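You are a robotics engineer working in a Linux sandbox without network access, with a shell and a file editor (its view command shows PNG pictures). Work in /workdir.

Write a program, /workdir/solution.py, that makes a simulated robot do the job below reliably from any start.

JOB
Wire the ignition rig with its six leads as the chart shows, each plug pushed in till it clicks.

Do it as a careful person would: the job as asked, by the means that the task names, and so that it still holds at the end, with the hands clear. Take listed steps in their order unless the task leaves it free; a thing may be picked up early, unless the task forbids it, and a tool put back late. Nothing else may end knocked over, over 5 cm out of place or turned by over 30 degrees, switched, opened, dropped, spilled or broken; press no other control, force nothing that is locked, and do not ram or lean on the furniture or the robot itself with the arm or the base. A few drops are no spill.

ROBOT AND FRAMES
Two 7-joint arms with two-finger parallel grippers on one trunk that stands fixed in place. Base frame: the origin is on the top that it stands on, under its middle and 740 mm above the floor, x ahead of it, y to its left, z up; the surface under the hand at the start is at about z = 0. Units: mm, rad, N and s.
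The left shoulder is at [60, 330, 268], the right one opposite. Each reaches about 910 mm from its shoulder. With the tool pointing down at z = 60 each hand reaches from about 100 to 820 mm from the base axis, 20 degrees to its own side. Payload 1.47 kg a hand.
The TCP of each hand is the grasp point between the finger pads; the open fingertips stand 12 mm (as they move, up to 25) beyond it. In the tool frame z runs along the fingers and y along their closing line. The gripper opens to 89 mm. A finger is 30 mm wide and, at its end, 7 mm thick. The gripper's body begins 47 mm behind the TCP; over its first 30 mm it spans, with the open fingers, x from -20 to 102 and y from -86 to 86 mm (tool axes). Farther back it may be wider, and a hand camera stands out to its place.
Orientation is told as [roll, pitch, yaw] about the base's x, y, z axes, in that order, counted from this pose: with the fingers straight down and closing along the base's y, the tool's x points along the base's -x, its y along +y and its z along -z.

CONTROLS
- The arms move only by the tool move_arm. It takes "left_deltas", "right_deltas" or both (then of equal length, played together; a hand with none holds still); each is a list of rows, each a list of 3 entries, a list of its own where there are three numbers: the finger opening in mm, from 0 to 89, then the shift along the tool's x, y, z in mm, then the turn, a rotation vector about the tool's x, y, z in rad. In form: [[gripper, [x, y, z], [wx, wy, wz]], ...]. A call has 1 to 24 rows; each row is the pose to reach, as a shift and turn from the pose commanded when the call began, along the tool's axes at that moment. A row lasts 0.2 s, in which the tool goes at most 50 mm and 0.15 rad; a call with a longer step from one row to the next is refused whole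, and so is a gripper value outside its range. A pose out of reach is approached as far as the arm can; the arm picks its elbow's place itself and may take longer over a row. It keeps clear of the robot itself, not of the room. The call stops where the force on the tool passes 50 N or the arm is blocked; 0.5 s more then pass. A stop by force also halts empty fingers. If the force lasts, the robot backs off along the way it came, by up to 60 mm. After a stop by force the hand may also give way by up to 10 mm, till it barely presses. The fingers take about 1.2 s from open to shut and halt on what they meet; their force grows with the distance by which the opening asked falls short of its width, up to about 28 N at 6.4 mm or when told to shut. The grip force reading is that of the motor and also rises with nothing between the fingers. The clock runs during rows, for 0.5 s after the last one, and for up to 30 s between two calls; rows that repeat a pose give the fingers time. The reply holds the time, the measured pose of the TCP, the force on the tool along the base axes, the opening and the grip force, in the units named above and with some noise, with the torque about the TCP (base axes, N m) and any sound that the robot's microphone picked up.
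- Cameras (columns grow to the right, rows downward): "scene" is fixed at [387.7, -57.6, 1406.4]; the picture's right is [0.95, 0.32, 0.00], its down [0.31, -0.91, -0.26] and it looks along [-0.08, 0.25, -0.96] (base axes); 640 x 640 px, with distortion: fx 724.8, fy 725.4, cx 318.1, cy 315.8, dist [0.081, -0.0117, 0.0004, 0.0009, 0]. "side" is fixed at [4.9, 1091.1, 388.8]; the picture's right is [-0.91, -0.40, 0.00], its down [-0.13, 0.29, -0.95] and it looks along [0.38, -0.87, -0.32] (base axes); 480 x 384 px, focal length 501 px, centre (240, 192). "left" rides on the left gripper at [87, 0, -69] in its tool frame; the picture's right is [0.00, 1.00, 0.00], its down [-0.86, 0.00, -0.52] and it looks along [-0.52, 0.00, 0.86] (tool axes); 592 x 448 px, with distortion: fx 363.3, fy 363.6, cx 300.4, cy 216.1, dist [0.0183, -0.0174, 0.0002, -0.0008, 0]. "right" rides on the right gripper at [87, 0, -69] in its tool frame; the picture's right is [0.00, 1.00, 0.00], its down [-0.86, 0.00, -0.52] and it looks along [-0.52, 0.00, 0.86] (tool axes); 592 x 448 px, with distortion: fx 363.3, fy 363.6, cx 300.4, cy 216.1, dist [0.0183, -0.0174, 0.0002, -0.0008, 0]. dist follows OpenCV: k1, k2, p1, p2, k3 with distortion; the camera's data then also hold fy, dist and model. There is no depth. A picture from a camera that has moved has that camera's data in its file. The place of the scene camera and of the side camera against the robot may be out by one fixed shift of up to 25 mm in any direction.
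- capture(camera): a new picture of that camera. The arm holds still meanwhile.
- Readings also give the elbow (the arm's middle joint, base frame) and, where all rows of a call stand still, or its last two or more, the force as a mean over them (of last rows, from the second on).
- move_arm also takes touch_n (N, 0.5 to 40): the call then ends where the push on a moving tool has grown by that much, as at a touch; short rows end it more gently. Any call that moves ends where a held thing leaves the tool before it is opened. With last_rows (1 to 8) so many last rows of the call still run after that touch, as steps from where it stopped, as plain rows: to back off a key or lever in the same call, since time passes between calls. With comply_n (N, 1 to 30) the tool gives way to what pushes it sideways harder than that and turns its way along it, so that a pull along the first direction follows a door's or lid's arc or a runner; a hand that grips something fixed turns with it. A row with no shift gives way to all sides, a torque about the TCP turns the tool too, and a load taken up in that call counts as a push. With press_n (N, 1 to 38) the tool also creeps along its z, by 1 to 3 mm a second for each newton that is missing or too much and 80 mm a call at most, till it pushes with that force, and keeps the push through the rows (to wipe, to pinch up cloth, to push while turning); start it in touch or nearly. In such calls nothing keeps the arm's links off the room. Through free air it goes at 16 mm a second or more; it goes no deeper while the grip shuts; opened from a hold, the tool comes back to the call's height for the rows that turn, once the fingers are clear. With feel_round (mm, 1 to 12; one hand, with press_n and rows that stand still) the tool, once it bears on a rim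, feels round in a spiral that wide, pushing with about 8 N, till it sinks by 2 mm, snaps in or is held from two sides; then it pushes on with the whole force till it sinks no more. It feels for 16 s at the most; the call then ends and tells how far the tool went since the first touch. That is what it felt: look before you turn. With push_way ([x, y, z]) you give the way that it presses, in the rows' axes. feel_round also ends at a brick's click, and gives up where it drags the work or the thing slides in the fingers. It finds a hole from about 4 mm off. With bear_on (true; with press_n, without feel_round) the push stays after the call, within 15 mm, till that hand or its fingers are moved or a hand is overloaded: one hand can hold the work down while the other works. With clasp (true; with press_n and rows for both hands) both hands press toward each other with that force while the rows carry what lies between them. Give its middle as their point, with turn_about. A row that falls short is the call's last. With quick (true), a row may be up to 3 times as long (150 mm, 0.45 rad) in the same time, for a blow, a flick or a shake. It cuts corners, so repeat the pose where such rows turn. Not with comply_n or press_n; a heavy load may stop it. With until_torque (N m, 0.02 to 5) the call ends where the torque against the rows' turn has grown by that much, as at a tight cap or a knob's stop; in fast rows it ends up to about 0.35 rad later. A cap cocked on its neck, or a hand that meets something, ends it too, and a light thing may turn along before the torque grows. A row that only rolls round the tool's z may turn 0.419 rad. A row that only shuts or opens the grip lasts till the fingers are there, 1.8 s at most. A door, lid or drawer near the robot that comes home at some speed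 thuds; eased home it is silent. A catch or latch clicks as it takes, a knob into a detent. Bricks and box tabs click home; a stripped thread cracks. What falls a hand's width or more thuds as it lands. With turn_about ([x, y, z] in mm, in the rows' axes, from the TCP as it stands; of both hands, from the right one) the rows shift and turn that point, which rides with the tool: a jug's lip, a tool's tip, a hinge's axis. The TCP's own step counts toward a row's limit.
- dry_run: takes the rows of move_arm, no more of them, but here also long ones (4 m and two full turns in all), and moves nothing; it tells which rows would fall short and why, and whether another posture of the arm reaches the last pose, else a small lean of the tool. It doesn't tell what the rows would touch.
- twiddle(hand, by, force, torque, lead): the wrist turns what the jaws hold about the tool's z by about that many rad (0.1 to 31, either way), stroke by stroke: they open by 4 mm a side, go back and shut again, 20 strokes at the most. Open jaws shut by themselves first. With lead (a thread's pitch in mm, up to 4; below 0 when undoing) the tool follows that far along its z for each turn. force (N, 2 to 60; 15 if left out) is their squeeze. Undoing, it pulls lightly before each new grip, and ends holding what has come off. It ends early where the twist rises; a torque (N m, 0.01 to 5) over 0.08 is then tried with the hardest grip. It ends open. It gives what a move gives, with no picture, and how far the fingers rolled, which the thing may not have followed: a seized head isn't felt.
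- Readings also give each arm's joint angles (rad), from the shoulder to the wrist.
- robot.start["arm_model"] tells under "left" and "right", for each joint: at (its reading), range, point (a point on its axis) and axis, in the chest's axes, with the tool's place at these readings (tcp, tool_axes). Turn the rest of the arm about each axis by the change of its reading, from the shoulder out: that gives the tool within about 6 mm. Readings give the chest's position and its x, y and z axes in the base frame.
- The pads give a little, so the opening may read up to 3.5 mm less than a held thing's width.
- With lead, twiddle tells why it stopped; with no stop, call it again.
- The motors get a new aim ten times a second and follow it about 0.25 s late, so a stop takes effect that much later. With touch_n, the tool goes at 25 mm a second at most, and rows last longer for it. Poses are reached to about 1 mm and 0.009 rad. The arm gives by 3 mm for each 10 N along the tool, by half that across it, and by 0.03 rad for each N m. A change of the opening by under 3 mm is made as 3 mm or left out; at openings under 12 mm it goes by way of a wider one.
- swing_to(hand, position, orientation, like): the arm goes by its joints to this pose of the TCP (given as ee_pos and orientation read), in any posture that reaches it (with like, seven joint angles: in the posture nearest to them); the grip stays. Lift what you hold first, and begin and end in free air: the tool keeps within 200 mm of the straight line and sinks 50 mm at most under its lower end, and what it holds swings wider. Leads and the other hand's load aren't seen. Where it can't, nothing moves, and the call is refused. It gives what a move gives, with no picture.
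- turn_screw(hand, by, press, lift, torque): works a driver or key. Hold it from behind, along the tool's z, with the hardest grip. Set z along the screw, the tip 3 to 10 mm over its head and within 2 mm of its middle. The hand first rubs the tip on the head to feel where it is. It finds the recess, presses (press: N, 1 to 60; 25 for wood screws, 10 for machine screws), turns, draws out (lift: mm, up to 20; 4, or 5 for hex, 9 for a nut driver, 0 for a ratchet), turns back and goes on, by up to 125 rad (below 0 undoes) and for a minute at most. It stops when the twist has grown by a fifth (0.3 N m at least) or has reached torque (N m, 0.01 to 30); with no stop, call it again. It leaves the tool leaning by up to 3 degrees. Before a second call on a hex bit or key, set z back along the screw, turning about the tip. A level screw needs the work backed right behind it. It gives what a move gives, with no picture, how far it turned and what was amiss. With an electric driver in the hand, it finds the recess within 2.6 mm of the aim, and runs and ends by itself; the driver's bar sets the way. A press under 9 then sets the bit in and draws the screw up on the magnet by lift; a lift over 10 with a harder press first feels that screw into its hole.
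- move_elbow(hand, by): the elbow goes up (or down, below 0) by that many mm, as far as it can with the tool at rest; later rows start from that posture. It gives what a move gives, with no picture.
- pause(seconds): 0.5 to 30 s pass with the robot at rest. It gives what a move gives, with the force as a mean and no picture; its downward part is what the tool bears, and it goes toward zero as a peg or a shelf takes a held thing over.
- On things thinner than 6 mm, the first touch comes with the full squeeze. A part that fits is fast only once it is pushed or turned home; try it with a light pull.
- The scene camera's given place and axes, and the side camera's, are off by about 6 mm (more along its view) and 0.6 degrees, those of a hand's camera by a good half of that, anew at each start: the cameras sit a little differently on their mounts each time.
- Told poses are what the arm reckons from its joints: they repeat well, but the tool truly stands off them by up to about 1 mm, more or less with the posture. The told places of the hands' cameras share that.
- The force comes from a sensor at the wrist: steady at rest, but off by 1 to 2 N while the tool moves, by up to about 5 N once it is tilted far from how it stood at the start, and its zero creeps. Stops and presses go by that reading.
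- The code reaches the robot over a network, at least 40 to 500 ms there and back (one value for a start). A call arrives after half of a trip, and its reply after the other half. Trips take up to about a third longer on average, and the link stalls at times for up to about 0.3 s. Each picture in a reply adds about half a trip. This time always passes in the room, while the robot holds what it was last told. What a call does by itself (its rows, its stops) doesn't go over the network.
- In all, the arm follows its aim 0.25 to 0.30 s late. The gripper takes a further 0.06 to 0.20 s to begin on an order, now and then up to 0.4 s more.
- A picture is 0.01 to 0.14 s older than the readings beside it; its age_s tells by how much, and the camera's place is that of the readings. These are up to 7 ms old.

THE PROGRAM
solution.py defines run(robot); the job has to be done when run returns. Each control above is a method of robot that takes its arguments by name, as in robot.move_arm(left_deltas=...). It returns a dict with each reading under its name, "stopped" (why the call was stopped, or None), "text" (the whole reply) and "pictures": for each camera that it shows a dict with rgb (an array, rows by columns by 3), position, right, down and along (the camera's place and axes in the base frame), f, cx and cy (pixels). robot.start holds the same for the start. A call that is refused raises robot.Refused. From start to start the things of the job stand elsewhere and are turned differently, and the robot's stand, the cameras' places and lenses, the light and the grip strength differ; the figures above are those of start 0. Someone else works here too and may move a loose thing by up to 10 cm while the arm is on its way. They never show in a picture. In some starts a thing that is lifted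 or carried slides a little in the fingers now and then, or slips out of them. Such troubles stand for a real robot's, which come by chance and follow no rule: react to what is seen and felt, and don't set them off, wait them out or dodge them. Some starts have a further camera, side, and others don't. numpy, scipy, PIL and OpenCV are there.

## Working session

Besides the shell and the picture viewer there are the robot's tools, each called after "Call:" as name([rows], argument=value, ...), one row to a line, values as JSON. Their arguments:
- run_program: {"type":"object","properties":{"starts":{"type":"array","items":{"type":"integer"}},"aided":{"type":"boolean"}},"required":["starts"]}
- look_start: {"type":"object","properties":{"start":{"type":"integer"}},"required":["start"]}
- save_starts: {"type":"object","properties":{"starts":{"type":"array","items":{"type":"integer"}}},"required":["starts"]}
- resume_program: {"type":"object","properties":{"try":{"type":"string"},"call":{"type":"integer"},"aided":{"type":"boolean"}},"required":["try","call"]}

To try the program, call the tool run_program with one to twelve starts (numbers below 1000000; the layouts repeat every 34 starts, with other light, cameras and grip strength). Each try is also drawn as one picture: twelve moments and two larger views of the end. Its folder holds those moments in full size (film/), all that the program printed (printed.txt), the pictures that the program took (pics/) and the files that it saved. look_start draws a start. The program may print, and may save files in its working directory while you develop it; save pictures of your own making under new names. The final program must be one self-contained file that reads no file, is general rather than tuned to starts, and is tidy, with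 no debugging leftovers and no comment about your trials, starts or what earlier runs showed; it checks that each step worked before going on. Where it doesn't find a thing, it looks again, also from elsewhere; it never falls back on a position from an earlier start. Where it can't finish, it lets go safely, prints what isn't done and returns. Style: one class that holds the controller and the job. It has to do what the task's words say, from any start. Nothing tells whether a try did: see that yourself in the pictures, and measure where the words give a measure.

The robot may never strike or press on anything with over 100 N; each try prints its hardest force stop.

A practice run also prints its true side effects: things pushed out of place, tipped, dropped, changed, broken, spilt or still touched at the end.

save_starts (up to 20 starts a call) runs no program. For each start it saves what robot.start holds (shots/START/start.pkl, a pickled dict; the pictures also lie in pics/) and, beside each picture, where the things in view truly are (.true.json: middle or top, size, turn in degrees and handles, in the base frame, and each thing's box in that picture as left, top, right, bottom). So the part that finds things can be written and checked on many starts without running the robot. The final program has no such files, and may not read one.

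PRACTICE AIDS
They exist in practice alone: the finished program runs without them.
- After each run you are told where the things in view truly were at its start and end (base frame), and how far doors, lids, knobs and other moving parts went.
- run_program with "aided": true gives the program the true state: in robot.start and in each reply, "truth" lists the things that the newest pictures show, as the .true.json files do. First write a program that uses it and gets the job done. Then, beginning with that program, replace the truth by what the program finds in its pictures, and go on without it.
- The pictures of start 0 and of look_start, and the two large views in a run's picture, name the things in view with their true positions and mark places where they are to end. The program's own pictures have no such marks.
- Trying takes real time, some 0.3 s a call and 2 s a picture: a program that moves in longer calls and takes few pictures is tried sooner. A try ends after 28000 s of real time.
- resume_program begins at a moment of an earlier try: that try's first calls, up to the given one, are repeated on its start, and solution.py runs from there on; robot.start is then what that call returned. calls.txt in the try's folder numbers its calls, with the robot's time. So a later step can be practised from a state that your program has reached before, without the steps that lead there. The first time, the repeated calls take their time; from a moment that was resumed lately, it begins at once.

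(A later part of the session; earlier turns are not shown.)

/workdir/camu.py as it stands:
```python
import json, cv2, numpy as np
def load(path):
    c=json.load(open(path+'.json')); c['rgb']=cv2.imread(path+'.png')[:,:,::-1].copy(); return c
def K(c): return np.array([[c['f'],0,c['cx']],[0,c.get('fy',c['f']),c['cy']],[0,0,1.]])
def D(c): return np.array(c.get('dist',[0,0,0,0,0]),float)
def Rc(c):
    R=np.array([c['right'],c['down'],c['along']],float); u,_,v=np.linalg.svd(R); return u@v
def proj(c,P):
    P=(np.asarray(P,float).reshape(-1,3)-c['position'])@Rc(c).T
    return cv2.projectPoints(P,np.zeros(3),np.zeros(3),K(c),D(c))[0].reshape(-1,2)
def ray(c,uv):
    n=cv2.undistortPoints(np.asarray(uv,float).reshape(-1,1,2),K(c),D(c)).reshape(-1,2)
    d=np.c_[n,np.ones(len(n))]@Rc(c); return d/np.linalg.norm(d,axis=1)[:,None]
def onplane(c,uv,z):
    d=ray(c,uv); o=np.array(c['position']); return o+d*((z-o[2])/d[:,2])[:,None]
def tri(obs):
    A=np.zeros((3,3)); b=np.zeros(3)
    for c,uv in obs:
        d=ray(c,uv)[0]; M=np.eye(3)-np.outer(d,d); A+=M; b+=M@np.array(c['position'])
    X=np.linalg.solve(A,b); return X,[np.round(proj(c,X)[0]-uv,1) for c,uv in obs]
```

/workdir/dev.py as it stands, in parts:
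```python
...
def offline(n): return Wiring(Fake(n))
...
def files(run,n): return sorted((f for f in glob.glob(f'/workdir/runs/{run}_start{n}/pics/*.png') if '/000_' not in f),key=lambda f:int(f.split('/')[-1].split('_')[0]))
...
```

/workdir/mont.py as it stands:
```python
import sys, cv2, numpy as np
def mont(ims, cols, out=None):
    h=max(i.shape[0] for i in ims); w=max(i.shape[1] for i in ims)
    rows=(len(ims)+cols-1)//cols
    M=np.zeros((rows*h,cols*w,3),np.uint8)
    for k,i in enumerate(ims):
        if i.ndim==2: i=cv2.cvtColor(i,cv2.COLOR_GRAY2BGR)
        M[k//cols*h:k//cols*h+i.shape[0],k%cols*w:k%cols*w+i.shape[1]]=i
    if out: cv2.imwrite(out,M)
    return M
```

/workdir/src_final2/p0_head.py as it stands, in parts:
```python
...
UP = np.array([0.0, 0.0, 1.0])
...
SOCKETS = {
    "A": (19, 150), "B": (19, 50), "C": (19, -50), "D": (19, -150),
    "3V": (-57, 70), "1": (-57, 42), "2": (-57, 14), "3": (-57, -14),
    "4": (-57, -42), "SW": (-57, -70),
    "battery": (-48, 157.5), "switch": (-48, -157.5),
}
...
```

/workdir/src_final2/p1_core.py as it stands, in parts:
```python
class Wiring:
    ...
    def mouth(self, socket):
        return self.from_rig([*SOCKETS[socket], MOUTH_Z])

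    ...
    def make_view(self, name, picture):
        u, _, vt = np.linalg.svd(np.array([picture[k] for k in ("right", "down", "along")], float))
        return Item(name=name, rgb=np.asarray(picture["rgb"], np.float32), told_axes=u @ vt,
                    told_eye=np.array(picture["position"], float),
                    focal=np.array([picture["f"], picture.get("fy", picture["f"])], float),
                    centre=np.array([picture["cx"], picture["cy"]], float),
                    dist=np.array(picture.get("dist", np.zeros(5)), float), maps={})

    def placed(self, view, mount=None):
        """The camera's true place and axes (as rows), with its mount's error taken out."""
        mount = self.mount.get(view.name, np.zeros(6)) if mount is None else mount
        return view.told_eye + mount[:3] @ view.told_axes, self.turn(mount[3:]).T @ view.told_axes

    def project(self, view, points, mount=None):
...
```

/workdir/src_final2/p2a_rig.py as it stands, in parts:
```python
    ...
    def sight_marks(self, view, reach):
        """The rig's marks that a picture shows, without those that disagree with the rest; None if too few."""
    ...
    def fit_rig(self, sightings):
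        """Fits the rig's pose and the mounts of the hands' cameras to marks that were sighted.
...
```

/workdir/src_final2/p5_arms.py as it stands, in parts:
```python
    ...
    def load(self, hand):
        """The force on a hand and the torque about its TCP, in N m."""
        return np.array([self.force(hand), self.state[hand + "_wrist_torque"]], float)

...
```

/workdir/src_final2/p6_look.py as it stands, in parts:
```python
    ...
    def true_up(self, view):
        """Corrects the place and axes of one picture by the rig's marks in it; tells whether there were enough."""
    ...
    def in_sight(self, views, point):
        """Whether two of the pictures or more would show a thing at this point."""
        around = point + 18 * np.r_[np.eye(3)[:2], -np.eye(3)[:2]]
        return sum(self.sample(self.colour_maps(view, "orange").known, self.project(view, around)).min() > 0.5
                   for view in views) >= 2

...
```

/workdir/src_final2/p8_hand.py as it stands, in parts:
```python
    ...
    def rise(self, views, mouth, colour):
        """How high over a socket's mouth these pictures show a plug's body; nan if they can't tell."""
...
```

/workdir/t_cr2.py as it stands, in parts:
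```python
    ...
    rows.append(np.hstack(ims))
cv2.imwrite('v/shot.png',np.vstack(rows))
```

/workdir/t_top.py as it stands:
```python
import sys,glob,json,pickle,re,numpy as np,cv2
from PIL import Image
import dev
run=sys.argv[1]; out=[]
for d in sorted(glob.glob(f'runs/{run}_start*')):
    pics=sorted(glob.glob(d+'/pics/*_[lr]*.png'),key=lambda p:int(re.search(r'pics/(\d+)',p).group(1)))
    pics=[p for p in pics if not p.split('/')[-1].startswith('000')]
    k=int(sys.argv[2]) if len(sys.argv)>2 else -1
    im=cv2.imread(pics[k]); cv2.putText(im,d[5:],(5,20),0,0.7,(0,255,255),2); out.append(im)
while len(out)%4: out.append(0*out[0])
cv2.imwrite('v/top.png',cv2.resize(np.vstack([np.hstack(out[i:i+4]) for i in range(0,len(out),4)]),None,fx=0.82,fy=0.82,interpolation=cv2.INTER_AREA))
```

Call:
run_program(starts=[212,213,214,215,216,217,218,219,220,221])

```text
start 212: the program ran to its end; ended at 1730 s after 1015 calls; force stops 0; side effects: none; picture: runs/031_start212/film.png
truly, at the start (base frame, mm): spark lead middle [309.0, 656.0, 2.0]; orange plug middle [307.0, 547.0, 7.0], turned -102.0 degrees; orange plug middle [348.0, 554.0, 7.0], turned -81.0 degrees; spark lead middle [496.0, 614.0, 2.0]; orange plug middle [504.0, 505.0, 7.0], turned -97.0 degrees; orange plug middle [544.0, 516.0, 7.0], turned -76.0 degrees; spark lead middle [283.0, -114.0, 2.0]; orange plug middle [291.0, -5.0, 7.0], turned -130.0 degrees; orange plug middle [332.0, -16.0, 7.0], turned -103.0 degrees; spark lead middle [426.0, -147.0, 2.0]; orange plug middle [420.0, -38.0, 7.0], turned -123.0 degrees; orange plug middle [461.0, -44.0, 7.0], turned -95.0 degrees; red lead middle [165.0, 641.0, 2.0]; red plug middle [141.0, 537.0, 7.0], turned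 -137.0 degrees; red plug middle [183.0, 536.0, 7.0], turned -95.0 degrees; blue plug middle [179.0, -57.0, 7.0], turned -44.0 degrees
truly, at the end (base frame, mm): spark lead middle [302.0, 284.0, 77.0]; orange plug middle [273.0, 264.0, 52.0], turned 141.0 degrees; orange plug middle [349.0, 400.0, 53.0], turned -66.0 degrees; spark lead middle [301.0, 341.0, 66.0]; orange plug middle [349.0, 300.0, 52.0], turned -84.0 degrees; orange plug middle [273.0, 292.0, 52.0], turned -18.0 degrees; spark lead middle [335.0, 147.0, 73.0]; orange plug middle [273.0, 208.0, 52.0], turned 94.0 degrees; orange plug middle [349.0, 200.0, 52.0], turned -106.0 degrees; spark lead middle [292.0, 158.0, 59.0]; orange plug middle [273.0, 236.0, 52.0], turned -48.0 degrees; orange plug middle [349.0, 100.0, 52.0], turned -88.0 degrees; red lead middle [251.0, 381.0, 57.0]; red plug middle [273.0, 320.0, 54.0], turned 53.0 degrees; red plug middle [281.0, 408.0, 54.0], turned -2.0 degrees; blue lead middle [225.0, 129.0, 110.0]

start 213: the program ran to its end; ended at 1755 s after 1006 calls; force stops 0; side effects: none; picture: runs/031_start213/film.png
truly, at the start (base frame, mm): spark lead middle [605.0, 464.0, 2.0]; orange plug middle [521.0, 395.0, 7.0], turned -151.0 degrees; orange plug middle [554.0, 368.0, 7.0], turned -130.0 degrees; spark lead middle [774.0, 402.0, 2.0]; orange plug middle [694.0, 328.0, 7.0], turned -148.0 degrees; orange plug middle [728.0, 303.0, 7.0], turned -127.0 degrees; spark lead middle [137.0, -174.0, 2.0]; orange plug middle [175.0, -71.0, 7.0], turned -147.0 degrees; orange plug middle [211.0, -93.0, 7.0], turned -119.0 degrees; spark lead middle [311.0, -141.0, 2.0]; orange plug middle [414.0, -103.0, 7.0], turned 164.0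 degrees; orange plug middle [421.0, -145.0, 7.0], turned -169.0 degrees; red lead middle [422.0, 483.0, 2.0]; red plug middle [374.0, 388.0, 7.0], turned -151.0 degrees; red plug middle [414.0, 376.0, 7.0], turned -110.0 degrees; blue lead middle [124.0, -64.0, 2.0]
truly, at the end (base frame, mm): spark lead middle [485.0, 204.0, 78.0]; orange plug middle [459.0, 177.0, 52.0], turned -129.0 degrees; orange plug middle [400.0, 226.0, 52.0], turned -142.0 degrees; spark lead middle [455.0, 254.0, 79.0]; orange plug middle [529.0, 248.0, 52.0], turned 118.0 degrees; orange plug middle [380.0, 206.0, 52.0], turned 31.0 degrees; spark lead middle [319.0, 103.0, 65.0]; orange plug middle [317.0, 36.0, 52.0], turned 39.0 degrees; orange plug middle [360.0, 186.0, 52.0], turned 91.0 degrees; spark lead middle [341.0, 121.0, 49.0]; orange plug middle [340.0, 166.0, 52.0], turned 148.0 degrees; orange plug middle [388.0, 107.0, 52.0], turned -162.0 degrees; red lead middle [468.0, 276.0, 146.0]; red plug middle [488.0, 301.0, 54.0], turned -116.0 degrees; red plug middle [419.0, 245.0, 54.0], turned -174.0 degrees; blue lead middle [318.0, 68.0, 100.0]

start 214: the program ran to its end; ended at 1540 s after 833 calls; force stops 0; side effects: none; picture: runs/031_start214/film.png
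truly, at the start (base frame, mm): spark lead middle [724.0, 387.0, 2.0]; orange plug middle [626.0, 350.0, 7.0], turned 167.0 degrees; orange plug middle [641.0, 311.0, 7.0], turned -149.0 degrees; spark lead middle [801.0, 360.0, 5.0]; orange plug middle [722.0, 289.0, 7.0], turned 112.0 degrees; orange plug middle [744.0, 273.0, 7.0], turned -117.0 degrees; spark lead middle [98.0, -53.0, 2.0]; orange plug middle [169.0, 30.0, 7.0], turned -166.0 degrees; orange plug middle [195.0, -3.0, 7.0], turned -139.0 degrees; spark lead middle [214.0, -212.0, 2.0]; orange plug middle [296.0, -140.0, 7.0], turned -175.0 degrees; orange plug middle [317.0, -176.0, 7.0], turned -147.0 degrees; red lead middle [633.0, 445.0, 2.0]; red plug middle [542.0, 389.0, 7.0], turned 177.0 degrees; red plug middle [571.0, 358.0, 7.0], turned -141.0 degrees; blue lead middle [36.0, 93.0, 2.0]
truly, at the end (base frame, mm): spark lead middle [482.0, 225.0, 75.0]; orange plug middle [400.0, 226.0, 52.0], turned 51.0 degrees; orange plug middle [459.0, 177.0, 52.0], turned -144.0 degrees; spark lead middle [419.0, 236.0, 96.0]; orange plug middle [380.0, 206.0, 52.0], turned -14.0 degrees; orange plug middle [530.0, 248.0, 52.0], turned 23.0 degrees; spark lead middle [328.0, 93.0, 71.0]; orange plug middle [340.0, 166.0, 52.0], turned 11.0 degrees; orange plug middle [388.0, 107.0, 52.0], turned 170.0 degrees; spark lead middle [300.0, 126.0, 69.0]; orange plug middle [317.0, 36.0, 52.0], turned 113.0 degrees; orange plug middle [360.0, 186.0, 52.0], turned 85.0 degrees; red lead middle [417.0, 279.0, 61.0]; red plug middle [419.0, 245.0, 54.0], turned -37.0 degrees; red plug middle [488.0, 301.0, 54.0], turned -117.0 degrees; blue lead middle [283.0, 150.0, 56.0]

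start 215: the program ran to its end; ended at 1806 s after 918 calls; force stops 0; side effects: none; picture: runs/031_start215/film.png
truly, at the start (base frame, mm): spark lead middle [138.0, 106.0, 2.0]; orange plug middle [204.0, 19.0, 7.0], turned -64.0 degrees; orange plug middle [232.0, 50.0, 7.0], turned -43.0 degrees; spark lead middle [225.0, 205.0, 2.0]; orange plug middle [279.0, 110.0, 7.0], turned -71.0 degrees; orange plug middle [311.0, 138.0, 7.0], turned -50.0 degrees; spark lead middle [625.0, -451.0, 2.0]; orange plug middle [532.0, -393.0, 7.0], turned -68.0 degrees; orange plug middle [561.0, -363.0, 7.0], turned -41.0 degrees; spark lead middle [793.0, -241.0, 2.0]; orange plug middle [695.0, -191.0, 7.0], turned -63.0 degrees; orange plug middle [721.0, -158.0, 7.0], turned -35.0 degrees; red lead middle [104.0, 21.0, 2.0]; red plug middle [119.0, -85.0, 7.0], turned -116.0 degrees; red plug middle [159.0, -72.0, 7.0], turned -75.0 degrees; blue lead middle [536.0, -548.0, 2.0]
truly, at the end (base frame, mm): spark lead middle [337.0, -92.0, 70.0]; orange plug middle [340.0, -166.0, 52.0], turned 121.0 degrees; orange plug middle [388.0, -107.0, 52.0], turned -52.0 degrees; spark lead middle [311.0, -104.0, 78.0]; orange plug middle [318.0, -36.0, 52.0], turned 158.0 degrees; orange plug middle [360.0, -186.0, 52.0], turned 170.0 degrees; spark lead middle [469.0, -236.0, 69.0]; orange plug middle [400.0, -225.0, 52.0], turned 134.0 degrees; orange plug middle [459.0, -177.0, 52.0], turned -93.0 degrees; spark lead middle [452.0, -256.0, 70.0]; orange plug middle [380.0, -206.0, 52.0], turned 146.0 degrees; orange plug middle [530.0, -248.0, 52.0], turned -150.0 degrees; red lead middle [297.0, -74.0, 77.0]; red plug middle [320.0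, -146.0, 54.0], turned 118.0 degrees; red plug middle [265.0, -78.0, 54.0], turned 103.0 degrees; blue lead middle [435.0, -243.0, 80.0]

start 216: the program ran to its end; ended at 1406 s after 832 calls; force stops 1, the hardest at 50 N; side effects: none; picture: runs/031_start216/film.png
truly, at the start (base frame, mm): spark lead middle [387.0, 630.0, 2.0]; orange plug middle [345.0, 530.0, 7.0], turned -124.0 degrees; orange plug middle [386.0, 521.0, 7.0], turned -103.0 degrees; spark lead middle [571.0, 627.0, 2.0]; orange plug middle [503.0, 541.0, 7.0], turned -139.0 degrees; orange plug middle [541.0, 522.0, 7.0], turned -118.0 degrees; spark lead middle [379.0, -136.0, 2.0]; orange plug middle [320.0, -44.0, 7.0], turned -93.0 degrees; orange plug middle [359.0, -29.0, 7.0], turned -66.0 degrees; spark lead middle [492.0, -161.0, 2.0]; orange plug middle [431.0, -71.0, 7.0], turned -92.0 degrees; orange plug middle [469.0, -54.0, 7.0], turned -64.0 degrees; red lead middle [142.0, 619.0, 2.0]; red plug middle [125.0, 513.0, 7.0], turned -134.0 degrees; red plug middle [167.0, 515.0, 7.0], turned -92.0 degrees; blue lead middle [198.0, -119.0, 2.0]
truly, at the end (base frame, mm): spark lead middle [332.0, 347.0, 72.0]; orange plug middle [273.0, 292.0, 52.0], turned 80.0 degrees; orange plug middle [349.0, 300.0, 52.0], turned -102.0 degrees; spark lead middle [328.0, 325.0, 124.0]; orange plug middle [349.0, 400.0, 52.0], turned -97.0 degrees; orange plug middle [273.0, 264.0, 52.0], turned -12.0 degrees; spark lead middle [326.0, 145.0, 70.0]; orange plug middle [273.0, 208.0, 52.0], turned 44.0 degrees; orange plug middle [349.0, 200.0, 52.0], turned -148.0 degrees; spark lead middle [284.0, 144.0, 103.0]; orange plug middle [349.0, 100.0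, 52.0], turned -92.0 degrees; orange plug middle [273.0, 236.0, 52.0], turned 137.0 degrees; red lead middle [245.0, 358.0, 54.0]; red plug middle [273.0, 320.0, 54.0], turned 41.0 degrees; red plug middle [282.0, 408.0, 54.0], turned 2.0 degrees; blue lead middle [280.0, 175.0, 75.0]

start 217: the program ran to its end; ended at 1956 s after 1018 calls; force stops 0; side effects: none; picture: runs/031_start217/film.png
truly, at the start (base frame, mm): spark lead middle [709.0, 465.0, 2.0]; orange plug middle [623.0, 398.0, 7.0], turned -153.0 degrees; orange plug middle [655.0, 370.0, 7.0], turned -132.0 degrees; spark lead middle [765.0, 367.0, 2.0]; orange plug middle [696.0, 283.0, 7.0], turned -140.0 degrees; orange plug middle [733.0, 262.0, 7.0], turned -120.0 degrees; spark lead middle [182.0, -161.0, 2.0]; orange plug middle [214.0, -57.0, 7.0], turned -143.0 degrees; orange plug middle [251.0, -77.0, 7.0], turned -116.0 degrees; spark lead middle [293.0, -234.0, 2.0]; orange plug middle [321.0, -128.0, 7.0], turned -141.0 degrees; orange plug middle [358.0, -147.0, 7.0], turned -114.0 degrees; red lead middle [604.0, 489.0, 2.0]; red plug middle [501.0, 458.0, 7.0], turned 163.0 degrees; red plug middle [521.0, 421.0, 7.0], turned -156.0 degrees; blue lead middle [120.0, -62.0, 2.0]
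truly, at the end (base frame, mm): spark lead middle [431.0, 189.0, 65.0]; orange plug middle [400.0, 225.0, 52.0], turned 48.0 degrees; orange plug middle [459.0, 177.0, 52.0], turned -139.0 degrees; spark lead middle [466.0, 244.0, 61.0]; orange plug middle [530.0, 248.0, 52.0], turned 86.0 degrees; orange plug middle [380.0, 206.0, 52.0], turned 40.0 degrees; spark lead middle [362.0, 123.0, 61.0]; orange plug middle [318.0, 36.0, 52.0], turned 42.0 degrees; orange plug middle [360.0, 186.0, 52.0], turned -12.0 degrees; spark lead middle [380.0, 194.0, 92.0]; orange plug middle [340.0, 166.0, 52.0], turned 76.0 degrees; orange plug middle [388.0, 107.0, 52.0], turned 4.0 degrees; red lead middle [485.0, 239.0, 120.0]; red plug middle [488.0, 301.0, 54.0], turned -123.0 degrees; red plug middle [419.0, 247.0, 56.0], turned -125.0 degrees; blue lead middle [318.0, 73.0, 120.0]

start 218: the program ran to its end; ended at 1863 s after 1054 calls; force stops 0; side effects: none; picture: runs/031_start218/film.png
truly, at the start (base frame, mm): spark lead middle [705.0, 430.0, 2.0]; orange plug middle [617.0, 365.0, 7.0], turned -154.0 degrees; orange plug middle [648.0, 337.0, 7.0], turned -133.0 degrees; spark lead middle [750.0, 352.0, 2.0]; orange plug middle [680.0, 268.0, 7.0], turned -141.0 degrees; orange plug middle [717.0, 248.0, 7.0], turned -120.0 degrees; spark lead middle [141.0, -151.0, 4.0]; orange plug middle [212.0, -61.0, 7.0], turned 139.0 degrees; orange plug middle [229.0, -97.0, 7.0], turned 141.0 degrees; spark lead middle [298.0, -217.0, 2.0]; orange plug middle [395.0, -166.0, 7.0], turned 172.0 degrees; orange plug middle [407.0, -206.0, 7.0], turned -160.0 degrees; red lead middle [527.0, 548.0, 2.0]; red plug middle [451.0, 473.0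, 7.0], turned -170.0 degrees; red plug middle [485.0, 449.0, 7.0], turned -128.0 degrees; blue lead middle [100.0, -117.0, 2.0]
truly, at the end (base frame, mm): spark lead middle [426.0, 157.0, 60.0]; orange plug middle [459.0, 177.0, 52.0], turned -131.0 degrees; orange plug middle [400.0, 225.0, 52.0], turned 36.0 degrees; spark lead middle [474.0, 237.0, 73.0]; orange plug middle [530.0, 248.0, 52.0], turned 62.0 degrees; orange plug middle [380.0, 206.0, 52.0], turned 37.0 degrees; spark lead middle [382.0, 147.0, 60.0]; orange plug middle [388.0, 107.0, 52.0], turned 174.0 degrees; orange plug middle [340.0, 166.0, 52.0], turned 12.0 degrees; spark lead middle [362.0, 91.0, 79.0]; orange plug middle [317.0, 36.0, 52.0], turned -67.0 degrees; orange plug middle [360.0, 186.0, 52.0], turned 93.0 degrees; red lead middle [414.0, 271.0, 60.0]; red plug middle [488.0, 301.0, 54.0], turned 21.0 degrees; red plug middle [420.0, 246.0, 54.0], turned 72.0 degrees; blue lead middle [328.0, 74.0, 112.0]

start 219: the program ran to its end; ended at 1435 s after 795 calls; force stops 0; side effects: none; picture: runs/031_start219/film.png
truly, at the start (base frame, mm): spark lead middle [95.0, 111.0, 2.0]; orange plug middle [186.0, 51.0, 7.0], turned -44.0 degrees; orange plug middle [202.0, 90.0, 7.0], turned -23.0 degrees; spark lead middle [250.0, 141.0, 2.0]; orange plug middle [352.0, 104.0, 7.0], turned -30.0 degrees; orange plug middle [359.0, 146.0, 7.0], turned -10.0 degrees; spark lead middle [729.0, -439.0, 2.0]; orange plug middle [635.0, -382.0, 7.0], turned -67.0 degrees; orange plug middle [664.0, -351.0, 7.0], turned -40.0 degrees; spark lead middle [743.0, -344.0, 2.0]; orange plug middle [664.0, -269.0, 7.0], turned -79.0 degrees; orange plug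 middle [698.0, -245.0, 7.0], turned -52.0 degrees; red lead middle [103.0, -53.0, 2.0]; red plug middle [135.0, -155.0, 7.0], turned -107.0 degrees; red plug middle [172.0, -135.0, 7.0], turned -65.0 degrees; blue lead middle [612.0, -461.0, 2.0]
truly, at the end (base frame, mm): spark lead middle [314.0, -121.0, 65.0]; orange plug middle [318.0, -36.0, 52.0], turned 19.0 degrees; orange plug middle [360.0, -186.0, 52.0], turned 53.0 degrees; spark lead middle [359.0, -146.0, 56.0]; orange plug middle [388.0, -107.0, 52.0], turned -26.0 degrees; orange plug middle [340.0, -166.0, 52.0], turned 165.0 degrees; spark lead middle [454.0, -189.0, 55.0]; orange plug middle [459.0, -177.0, 52.0], turned 128.0 degrees; orange plug middle [400.0, -226.0, 52.0], turned -40.0 degrees; spark lead middle [454.0, -192.0, 86.0]; orange plug middle [530.0, -248.0, 52.0], turned 116.0 degrees; orange plug middle [380.0, -206.0, 52.0], turned -78.0 degrees; red lead middle [332.0, -81.0, 84.0]; red plug middle [320.0, -146.0, 54.0], turned 121.0 degrees; red plug middle [265.0, -78.0, 54.0], turned -29.0 degrees; blue lead middle [482.0, -226.0, 109.0]

start 220: the program ran to its end; ended at 2229 s after 1265 calls; force stops 0; side effects: none; picture: runs/031_start220/film.png
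truly, at the start (base frame, mm): spark lead middle [162.0, 112.0, 2.0]; orange plug middle [237.0, 34.0, 7.0], turned -23.0 degrees; orange plug middle [261.0, 67.0, 7.0], turned -13.0 degrees; spark lead middle [204.0, 180.0, 2.0]; orange plug middle [282.0, 104.0, 7.0], turned -55.0 degrees; orange plug middle [305.0, 139.0, 7.0], turned -34.0 degrees; spark lead middle [720.0, -372.0, 4.0]; orange plug middle [610.0, -360.0, 7.0], turned -102.0 degrees; orange plug middle [625.0, -320.0, 7.0], turned -107.0 degrees; spark lead middle [749.0, -372.0, 4.0]; orange plug middle [713.0, -269.0, 7.0], turned -83.0 degrees; orange plug middle [754.0, -263.0, 7.0], turned -83.0 degrees; red lead middle [72.0, 95.0, 2.0]; red plug middle [145.0, 12.0, 7.0], turned -121.0 degrees; red plug middle [160.0, 45.0, 7.0], turned 27.0 degrees; blue lead middle [603.0, -526.0, 2.0]
truly, at the end (base frame, mm): spark lead middle [407.0, -165.0, 75.0]; orange plug middle [388.0, -107.0, 52.0], turned -62.0 degrees; orange plug middle [340.0, -166.0, 52.0], turned 130.0 degrees; spark lead middle [324.0, -84.0, 84.0]; orange plug middle [318.0, -36.0, 52.0], turned 121.0 degrees; orange plug middle [360.0, -186.0, 52.0], turned 11.0 degrees; spark lead middle [437.0, -252.0, 68.0]; orange plug middle [380.0, -206.0, 52.0], turned 103.0 degrees; orange plug middle [530.0, -248.0, 52.0], turned 158.0 degrees; spark lead middle [405.0, -221.0, 64.0]; orange plug middle [459.0, -177.0, 52.0], turned -74.0 degrees; orange plug middle [400.0, -225.0, 52.0], turned 2.0 degrees; red lead middle [301.0, -147.0, 67.0]; red plug middle [320.0, -146.0, 54.0], turned 111.0 degrees; red plug middle [265.0, -78.0, 54.0], turned 109.0 degrees; blue lead middle [415.0, -254.0, 77.0]

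start 221: the program ran to its end; ended at 1871 s after 1025 calls; force stops 0; side effects: none; picture: runs/031_start221/film.png
truly, at the start (base frame, mm): spark lead middle [352.0, 612.0, 2.0]; orange plug middle [305.0, 514.0, 7.0], turned -126.0 degrees; orange plug middle [346.0, 503.0, 7.0], turned -105.0 degrees; spark lead middle [450.0, 607.0, 2.0]; orange plug middle [423.0, 501.0, 7.0], turned -115.0 degrees; orange plug middle [465.0, 498.0, 7.0], turned -95.0 degrees; spark lead middle [409.0, -134.0, 5.0]; orange plug middle [329.0, -58.0, 7.0], turned -56.0 degrees; orange plug middle [366.0, -36.0, 7.0], turned -54.0 degrees; spark lead middle [413.0, -100.0, 2.0]; orange plug middle [464.0, -1.0, 7.0], turned -95.0 degrees; orange plug middle [494.0, -29.0, 7.0], turned -61.0 degrees; red lead middle [169.0, 627.0, 2.0]; red plug middle [167.0, 520.0, 7.0], turned -125.0 degrees; red plug middle [209.0, 527.0, 7.0], turned -83.0 degrees; blue lead middle [221.0, -120.0, 2.0]
truly, at the end (base frame, mm): spark lead middle [327.0, 322.0, 83.0]; orange plug middle [273.0, 264.0, 52.0], turned -104.0 degrees; orange plug middle [349.0, 400.0, 52.0], turned -63.0 degrees; spark lead middle [283.0, 336.0, 72.0]; orange plug middle [349.0, 300.0, 52.0], turned -92.0 degrees; orange plug middle [273.0, 292.0, 52.0], turned -22.0 degrees; spark lead middle [286.0, 187.0, 78.0]; orange plug middle [349.0, 100.0, 52.0], turned 97.0 degrees; orange plug middle [273.0, 236.0, 52.0], turned -179.0 degrees; spark lead middle [304.0, 183.0, 50.0]; orange plug middle [349.0, 200.0, 52.0], turned 133.0 degrees; orange plug middle [273.0, 208.0, 52.0], turned 66.0 degrees; red lead middle [237.0, 357.0, 53.0]; red plug middle [273.0, 320.0,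 54.0], turned -63.0 degrees; red plug middle [282.0, 408.0, 54.0], turned -10.0 degrees; blue lead middle [247.0, 107.0, 59.0]
```

```bash
cd /workdir; python t_top.py 031 -8; cat runs/031_start2*/printed.txt; cat > t_endrise.py <<'E'
import sys,glob,numpy as np
from dev import *
RIG={0:(330,250,0,0),1:(410,155,0,-np.pi/4),2:(410,-155,0,np.pi/4)}
kind={212:0,213:1,214:1,215:2,216:0,217:1,218:1,219:2,220:2,221:0}
for n in map(int,sys.argv[1:]):
    w=offline(207); w.note=lambda *a:None
    w.rig=np.array(RIG[kind[n]],float)
    fs=files('031',n)[-18:]
    vs=[w.make_view(f[:-4].split('_')[-1],load(f[:-4])) for f in fs]
    for reach in (22,6,2):
        s=list(filter(None,(w.sight_marks(v,reach) for v in vs))); w.fit_rig(s)
    out={}
    for i in range(6,18,3):
        g=[v for v in vs[i:i+3] if w.true_up(v)]
        if len(g)<2: continue
        for so in SOCKETS:
            col='red' if so in('battery','3V') else 'blue' if so in('switch','SW') else 'orange'
            if col=='orange' and so not in ('1','4'): continue
            if w.in_sight(g,w.mouth(so)+14*UP): out.setdefault(so,[]).append(round(float(w.rise(g,w.mouth(so),col)),1))
    print(n,out,flush=True)
E
(python t_endrise.py 212 213 214 215 216 &  python t_endrise.py 217 218 219 220 221; wait)
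```

```text
217 {'3V': [nan, 1.6], '1': [nan, nan, nan], 'battery': [0.6, 0.5, 0.4], '4': [nan, nan], 'SW': [nan, -0.1], 'switch': [nan, -0.1, 0.0]}
212 {'3V': [nan, -0.0, nan], '1': [nan, -0.1, nan, 0.0], '4': [nan, nan, 0.2, nan], 'SW': [nan, 0.0, 0.1], 'battery': [0.5, 0.1, 1.1, 0.3], 'switch': [-0.1, -0.1, 0.5]}
218 {'3V': [nan, -0.1], '1': [nan, nan], 'battery': [1.0, -0.1, 0.2], '4': [nan, nan], 'SW': [nan, -0.1], 'switch': [nan, 0.5, 0.1]}
213 {'3V': [-0.2, -0.2], '1': [-0.8, nan, nan], '4': [-0.6, nan, nan], 'SW': [-0.2, nan, 0.3], 'battery': [0.4, nan, 0.1], 'switch': [0.3, 0.6, -0.1, 2.0]}
219 {'3V': [nan, -0.2, -0.4], '1': [nan, -0.4, nan], '4': [nan, -0.1, nan], 'battery': [0.2, 0.1, -1.2, 0.5], 'SW': [0.0, 0.0], 'switch': [0.3, 0.5, -0.1]}
214 {'3V': [-0.3, 0.2], '1': [nan, nan, nan], '4': [-0.1, nan, nan], 'SW': [-0.3, nan, 0.3], 'battery': [-0.1, nan, 0.3], 'switch': [-0.0, 0.1, 0.1, 0.3]}
220 {'3V': [nan, 0.2, -0.5, nan], '1': [nan, 0.2, nan, nan], '4': [nan, 0.6, nan], 'battery': [-0.3, -0.3, 0.1, -0.2], 'SW': [0.0, 0.1], 'switch': [0.6, 0.2, 0.3]}
215 {'3V': [nan, 0.0, -0.4], '1': [nan, -0.2, nan], '4': [nan, 0.9, nan, nan], 'battery': [-0.5, -0.0, 0.0, -0.4], 'SW': [0.4, 0.2], 'switch': [-0.0, nan, -0.5]}
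221 {'3V': [-1.4, -0.1], '1': [nan, nan, nan, nan], '4': [nan, nan, nan, nan], 'SW': [0.2, nan, nan, 0.5], 'battery': [nan, -0.3, 1.3], 'switch': [0.0, 0.0, 0.3, 0.3]}
216 {'3V': [nan, -0.1, -0.0], '1': [nan, -0.1, nan], '4': [nan, 1.0, nan], 'SW': [nan, -0.2, nan, -0.0], 'battery': [1.0, 0.2, 0.8, -0.0], 'switch': [0.5, -0.1, 0.5]}
```

View /workdir/v/top.png

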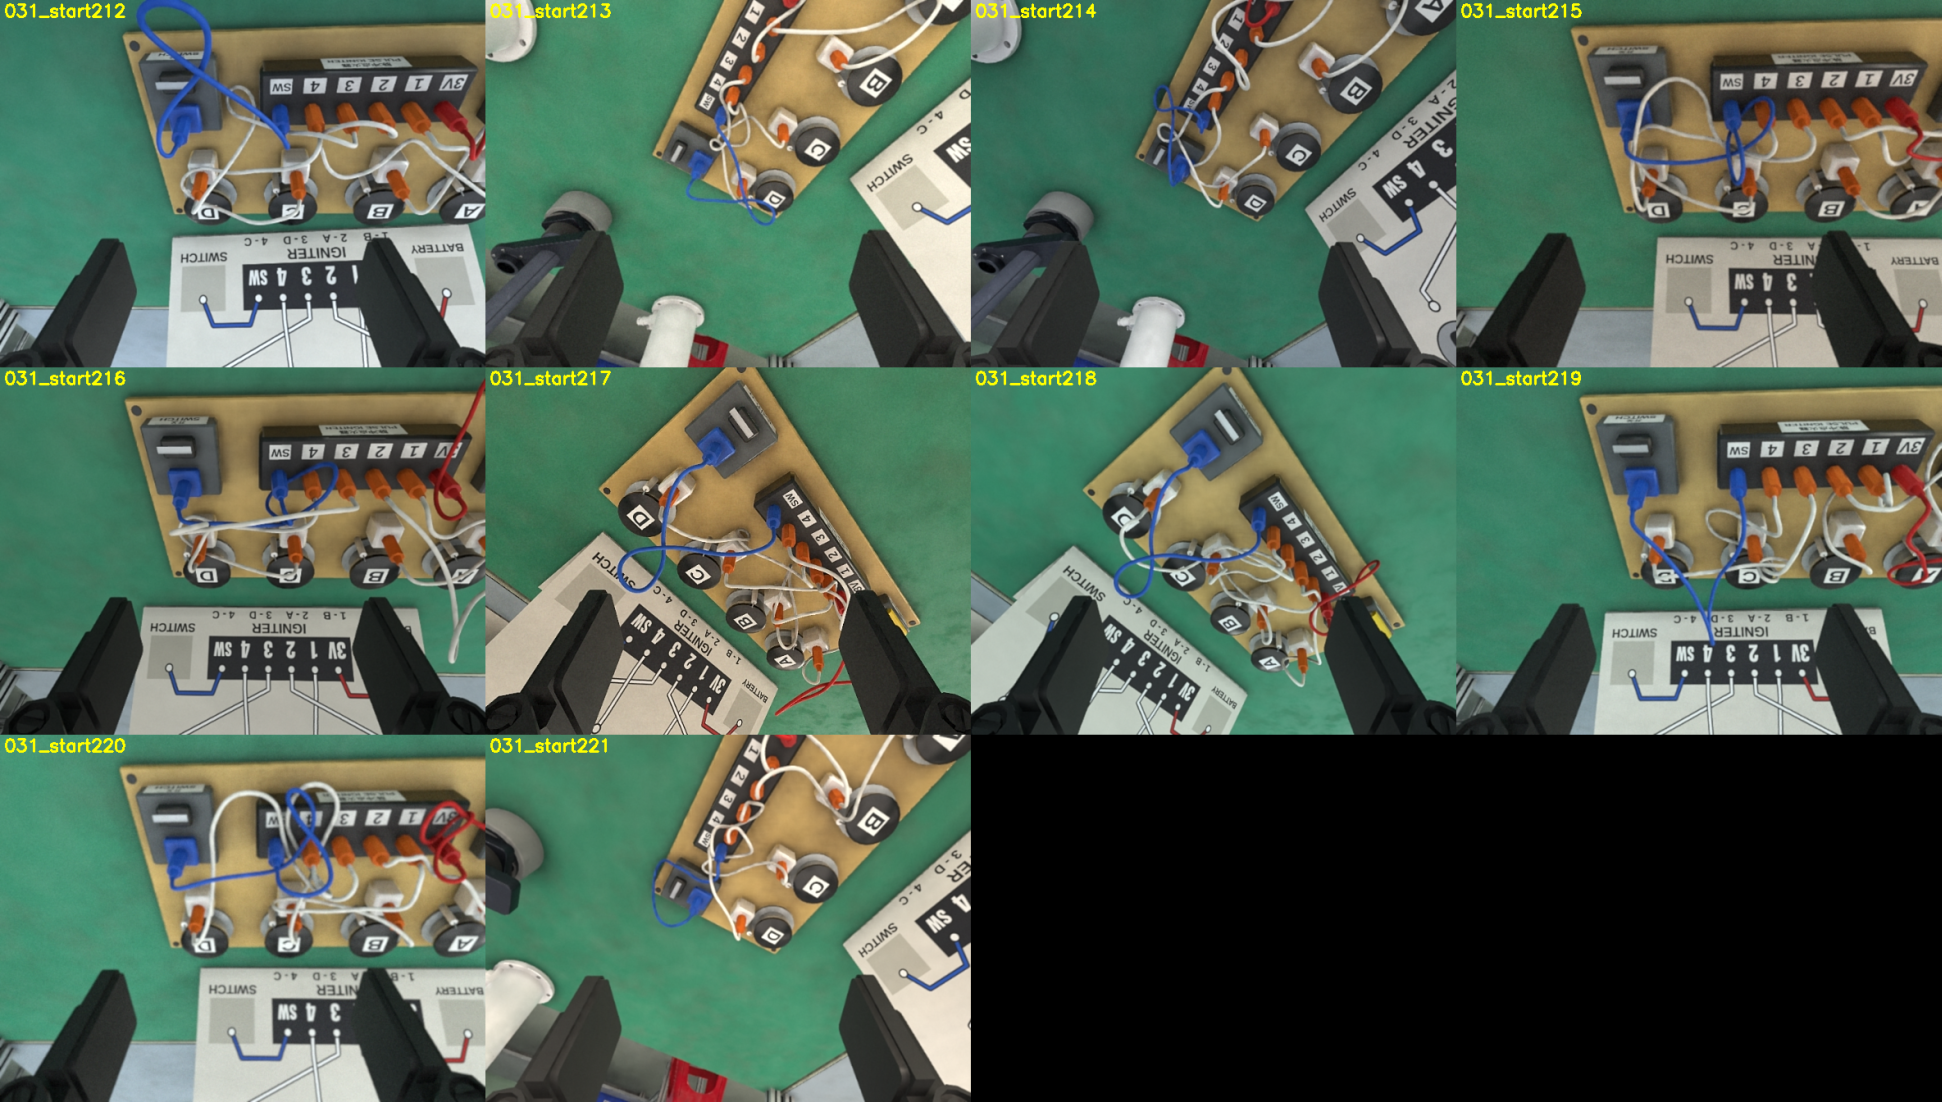

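```bash
cd /workdir; cat > t_z.py <<'E'
from dev import *
n=217
w=offline(207); w.note=lambda *a:None
w.rig=np.array((410,155,0,-np.pi/4),float)
fs=files('031',n)
V={f.split('/')[-1][:-4]:w.make_view(f[:-4].split('_')[-1],load(f[:-4])) for f in fs}
vs=list(V.values())[-18:]
for reach in (22,6,2):
    s=list(filter(None,(w.sight_marks(v,reach) for v in vs))); w.fit_rig(s)
out=[]; m=w.mouth('3V')
for k,v in V.items():
    eye,ax=w.placed(v); d=np.linalg.norm(eye-m)
    if (m-eye)@ax[2]<50: continue
    p=w.project(v,m+8*UP)
    if not(20<p[0]<572 and 20<p[1]<428) or d>400: continue
    r=int(363*32/d); im=cv2.getRectSubPix(v.rgb.astype(np.uint8)[...,::-1].copy(),(2*r,2*r),tuple(map(float,p)))
    red=((im[...,2].astype(int)-im[...,1]>80)&(im[...,1]<70)).mean()
    if red<0.04: continue
    im=cv2.resize(im,(230,230),interpolation=cv2.INTER_CUBIC); cv2.putText(im,k,(3,14),0,0.5,(0,255,255),1); out.append(im)
print(len(out))
out=out[:28]+out[28:][-12:]
while len(out)%8: out.append(0*out[0])
cv2.imwrite('v/shot.png',np.vstack([np.hstack(out[i:i+8]) for i in range(0,len(out),8)]))
E
python t_z.py; grep -v -E "^[0-9]+ [0-9.]+ s (move_arm|capture|swing_to|dry_run)$" runs/031_start216/calls.txt | head; for d in runs/031_start2*; do echo $d $(grep -c dry_run $d/calls.txt) $(grep -c move_elbow $d/calls.txt); done
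```

```text
38
runs/031_start212 18 0
runs/031_start213 22 0
runs/031_start214 18 0
runs/031_start215 20 0
runs/031_start216 14 0
runs/031_start217 17 0
runs/031_start218 18 0
runs/031_start219 17 0
runs/031_start220 20 0
runs/031_start221 17 0
```

View /workdir/v/shot.png

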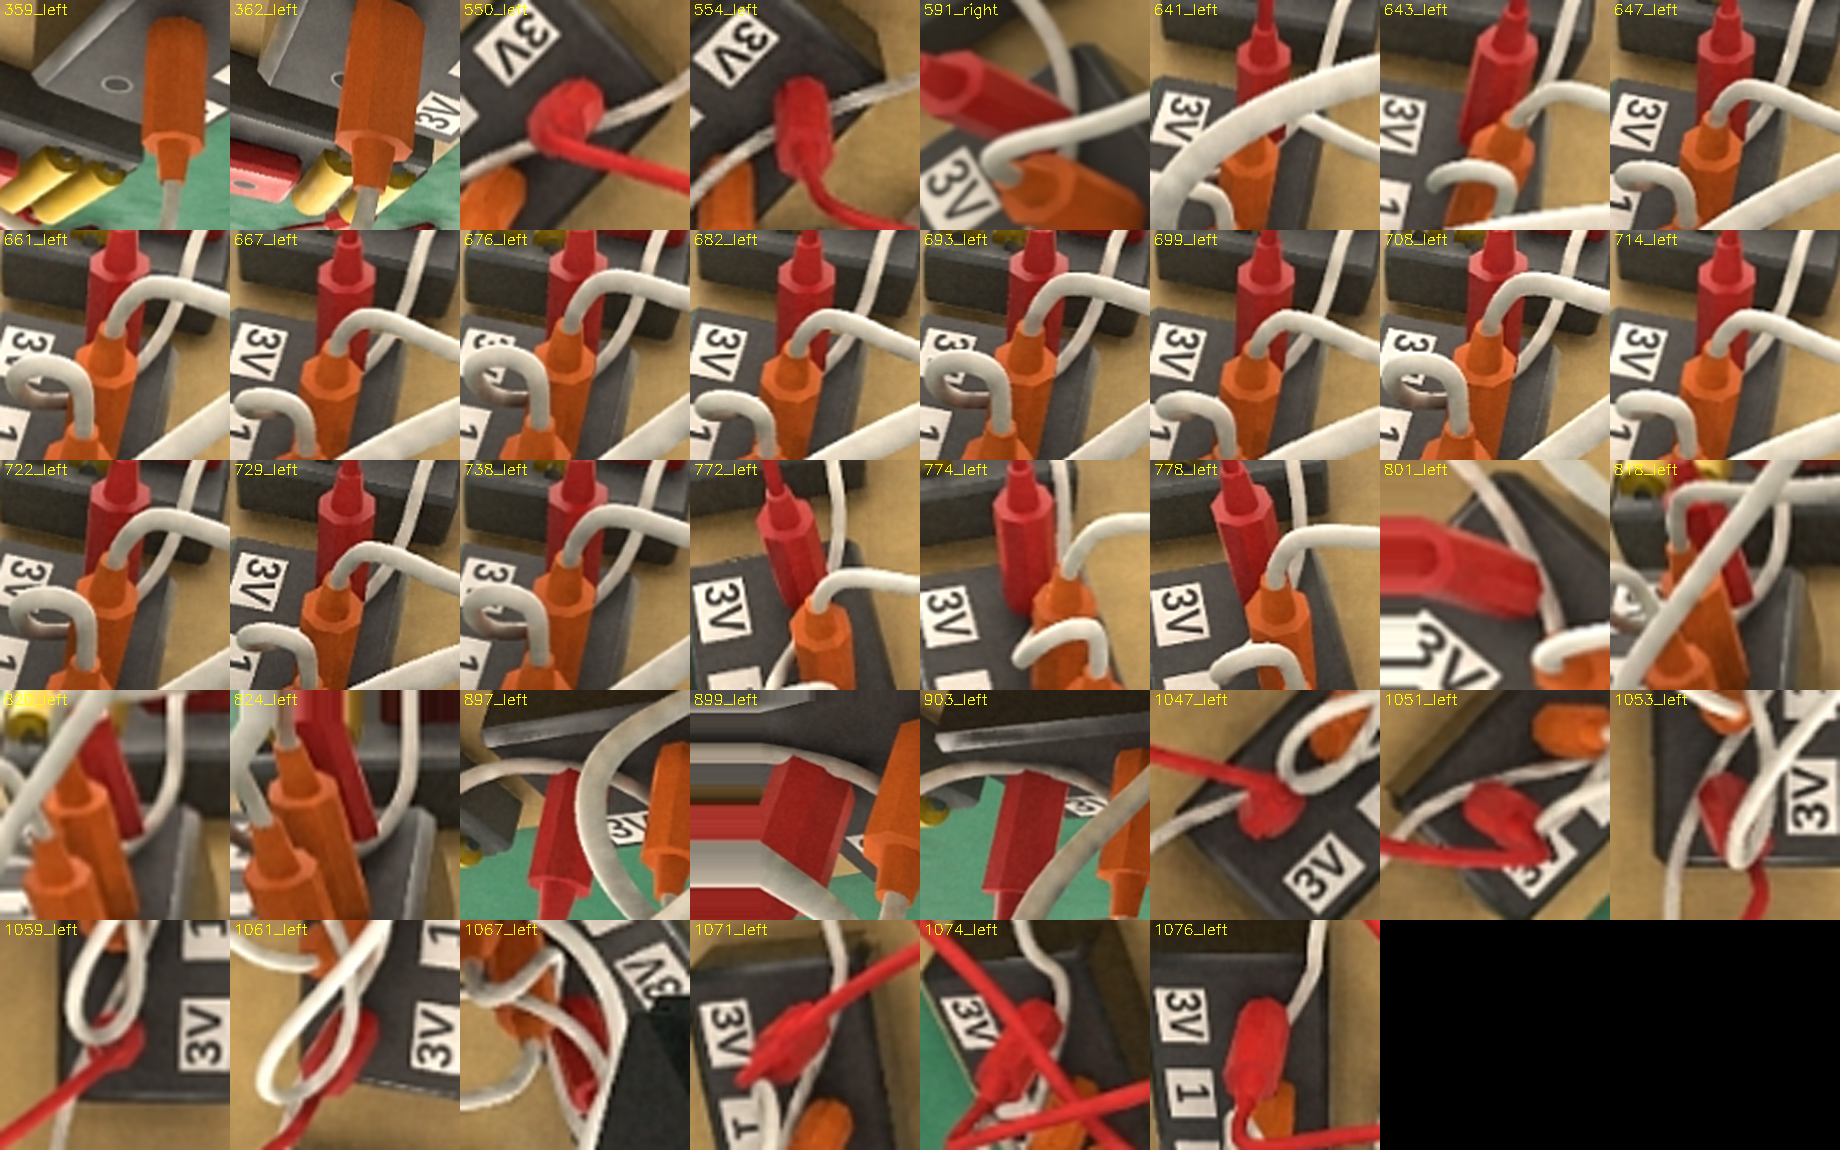

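View /workdir/runs/031_start216/film.png

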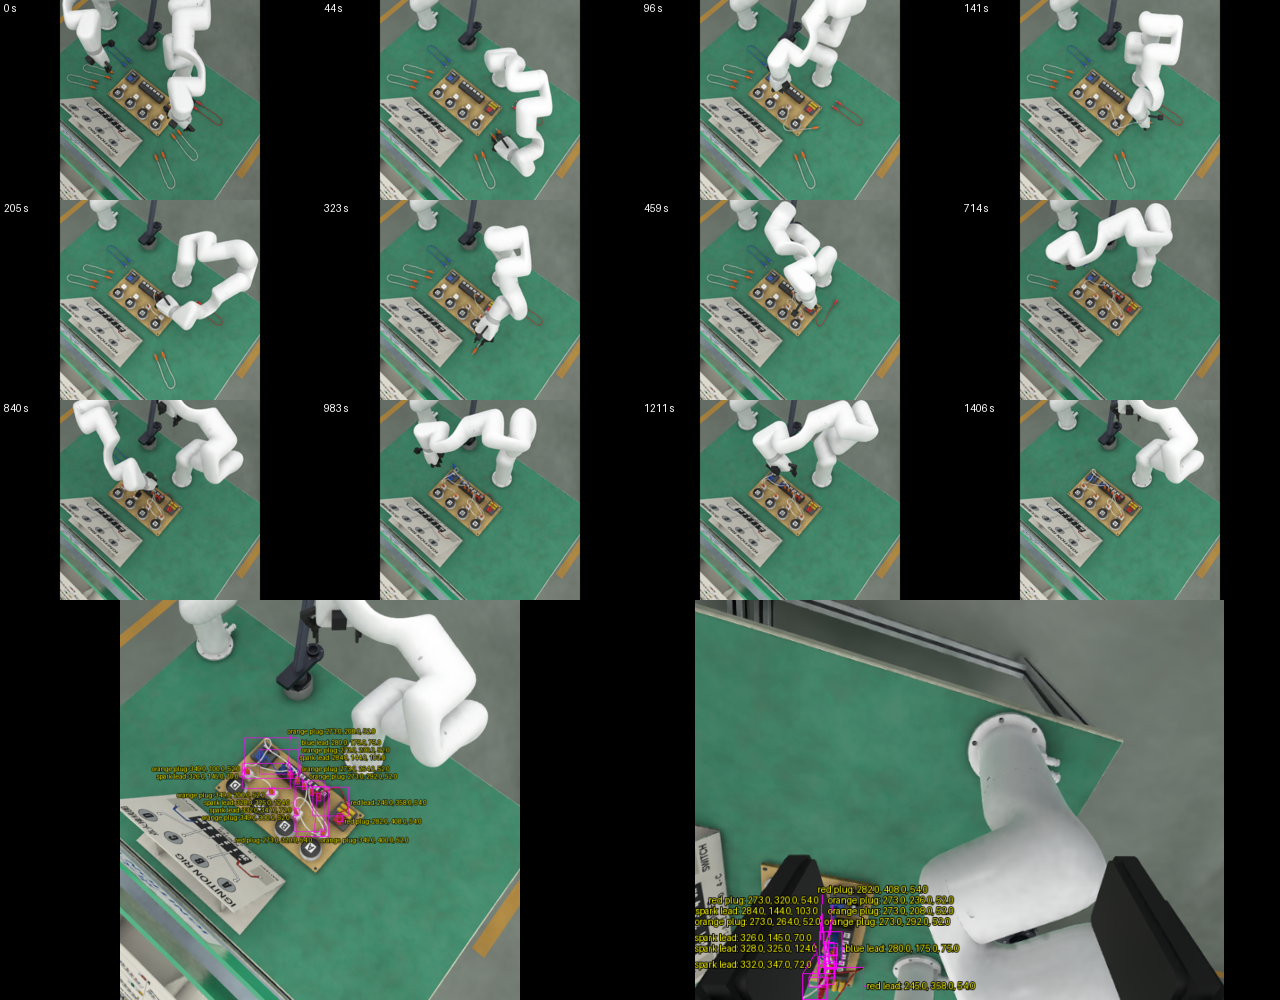

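```bash
cd /workdir; cmp solution.py runs/031_start212/solution.py && echo same as tried; grep -n -E "DBG|open\(|pickle|truth" solution.py | head; grep -c "^class " solution.py
```

```text
same as tried
1
```

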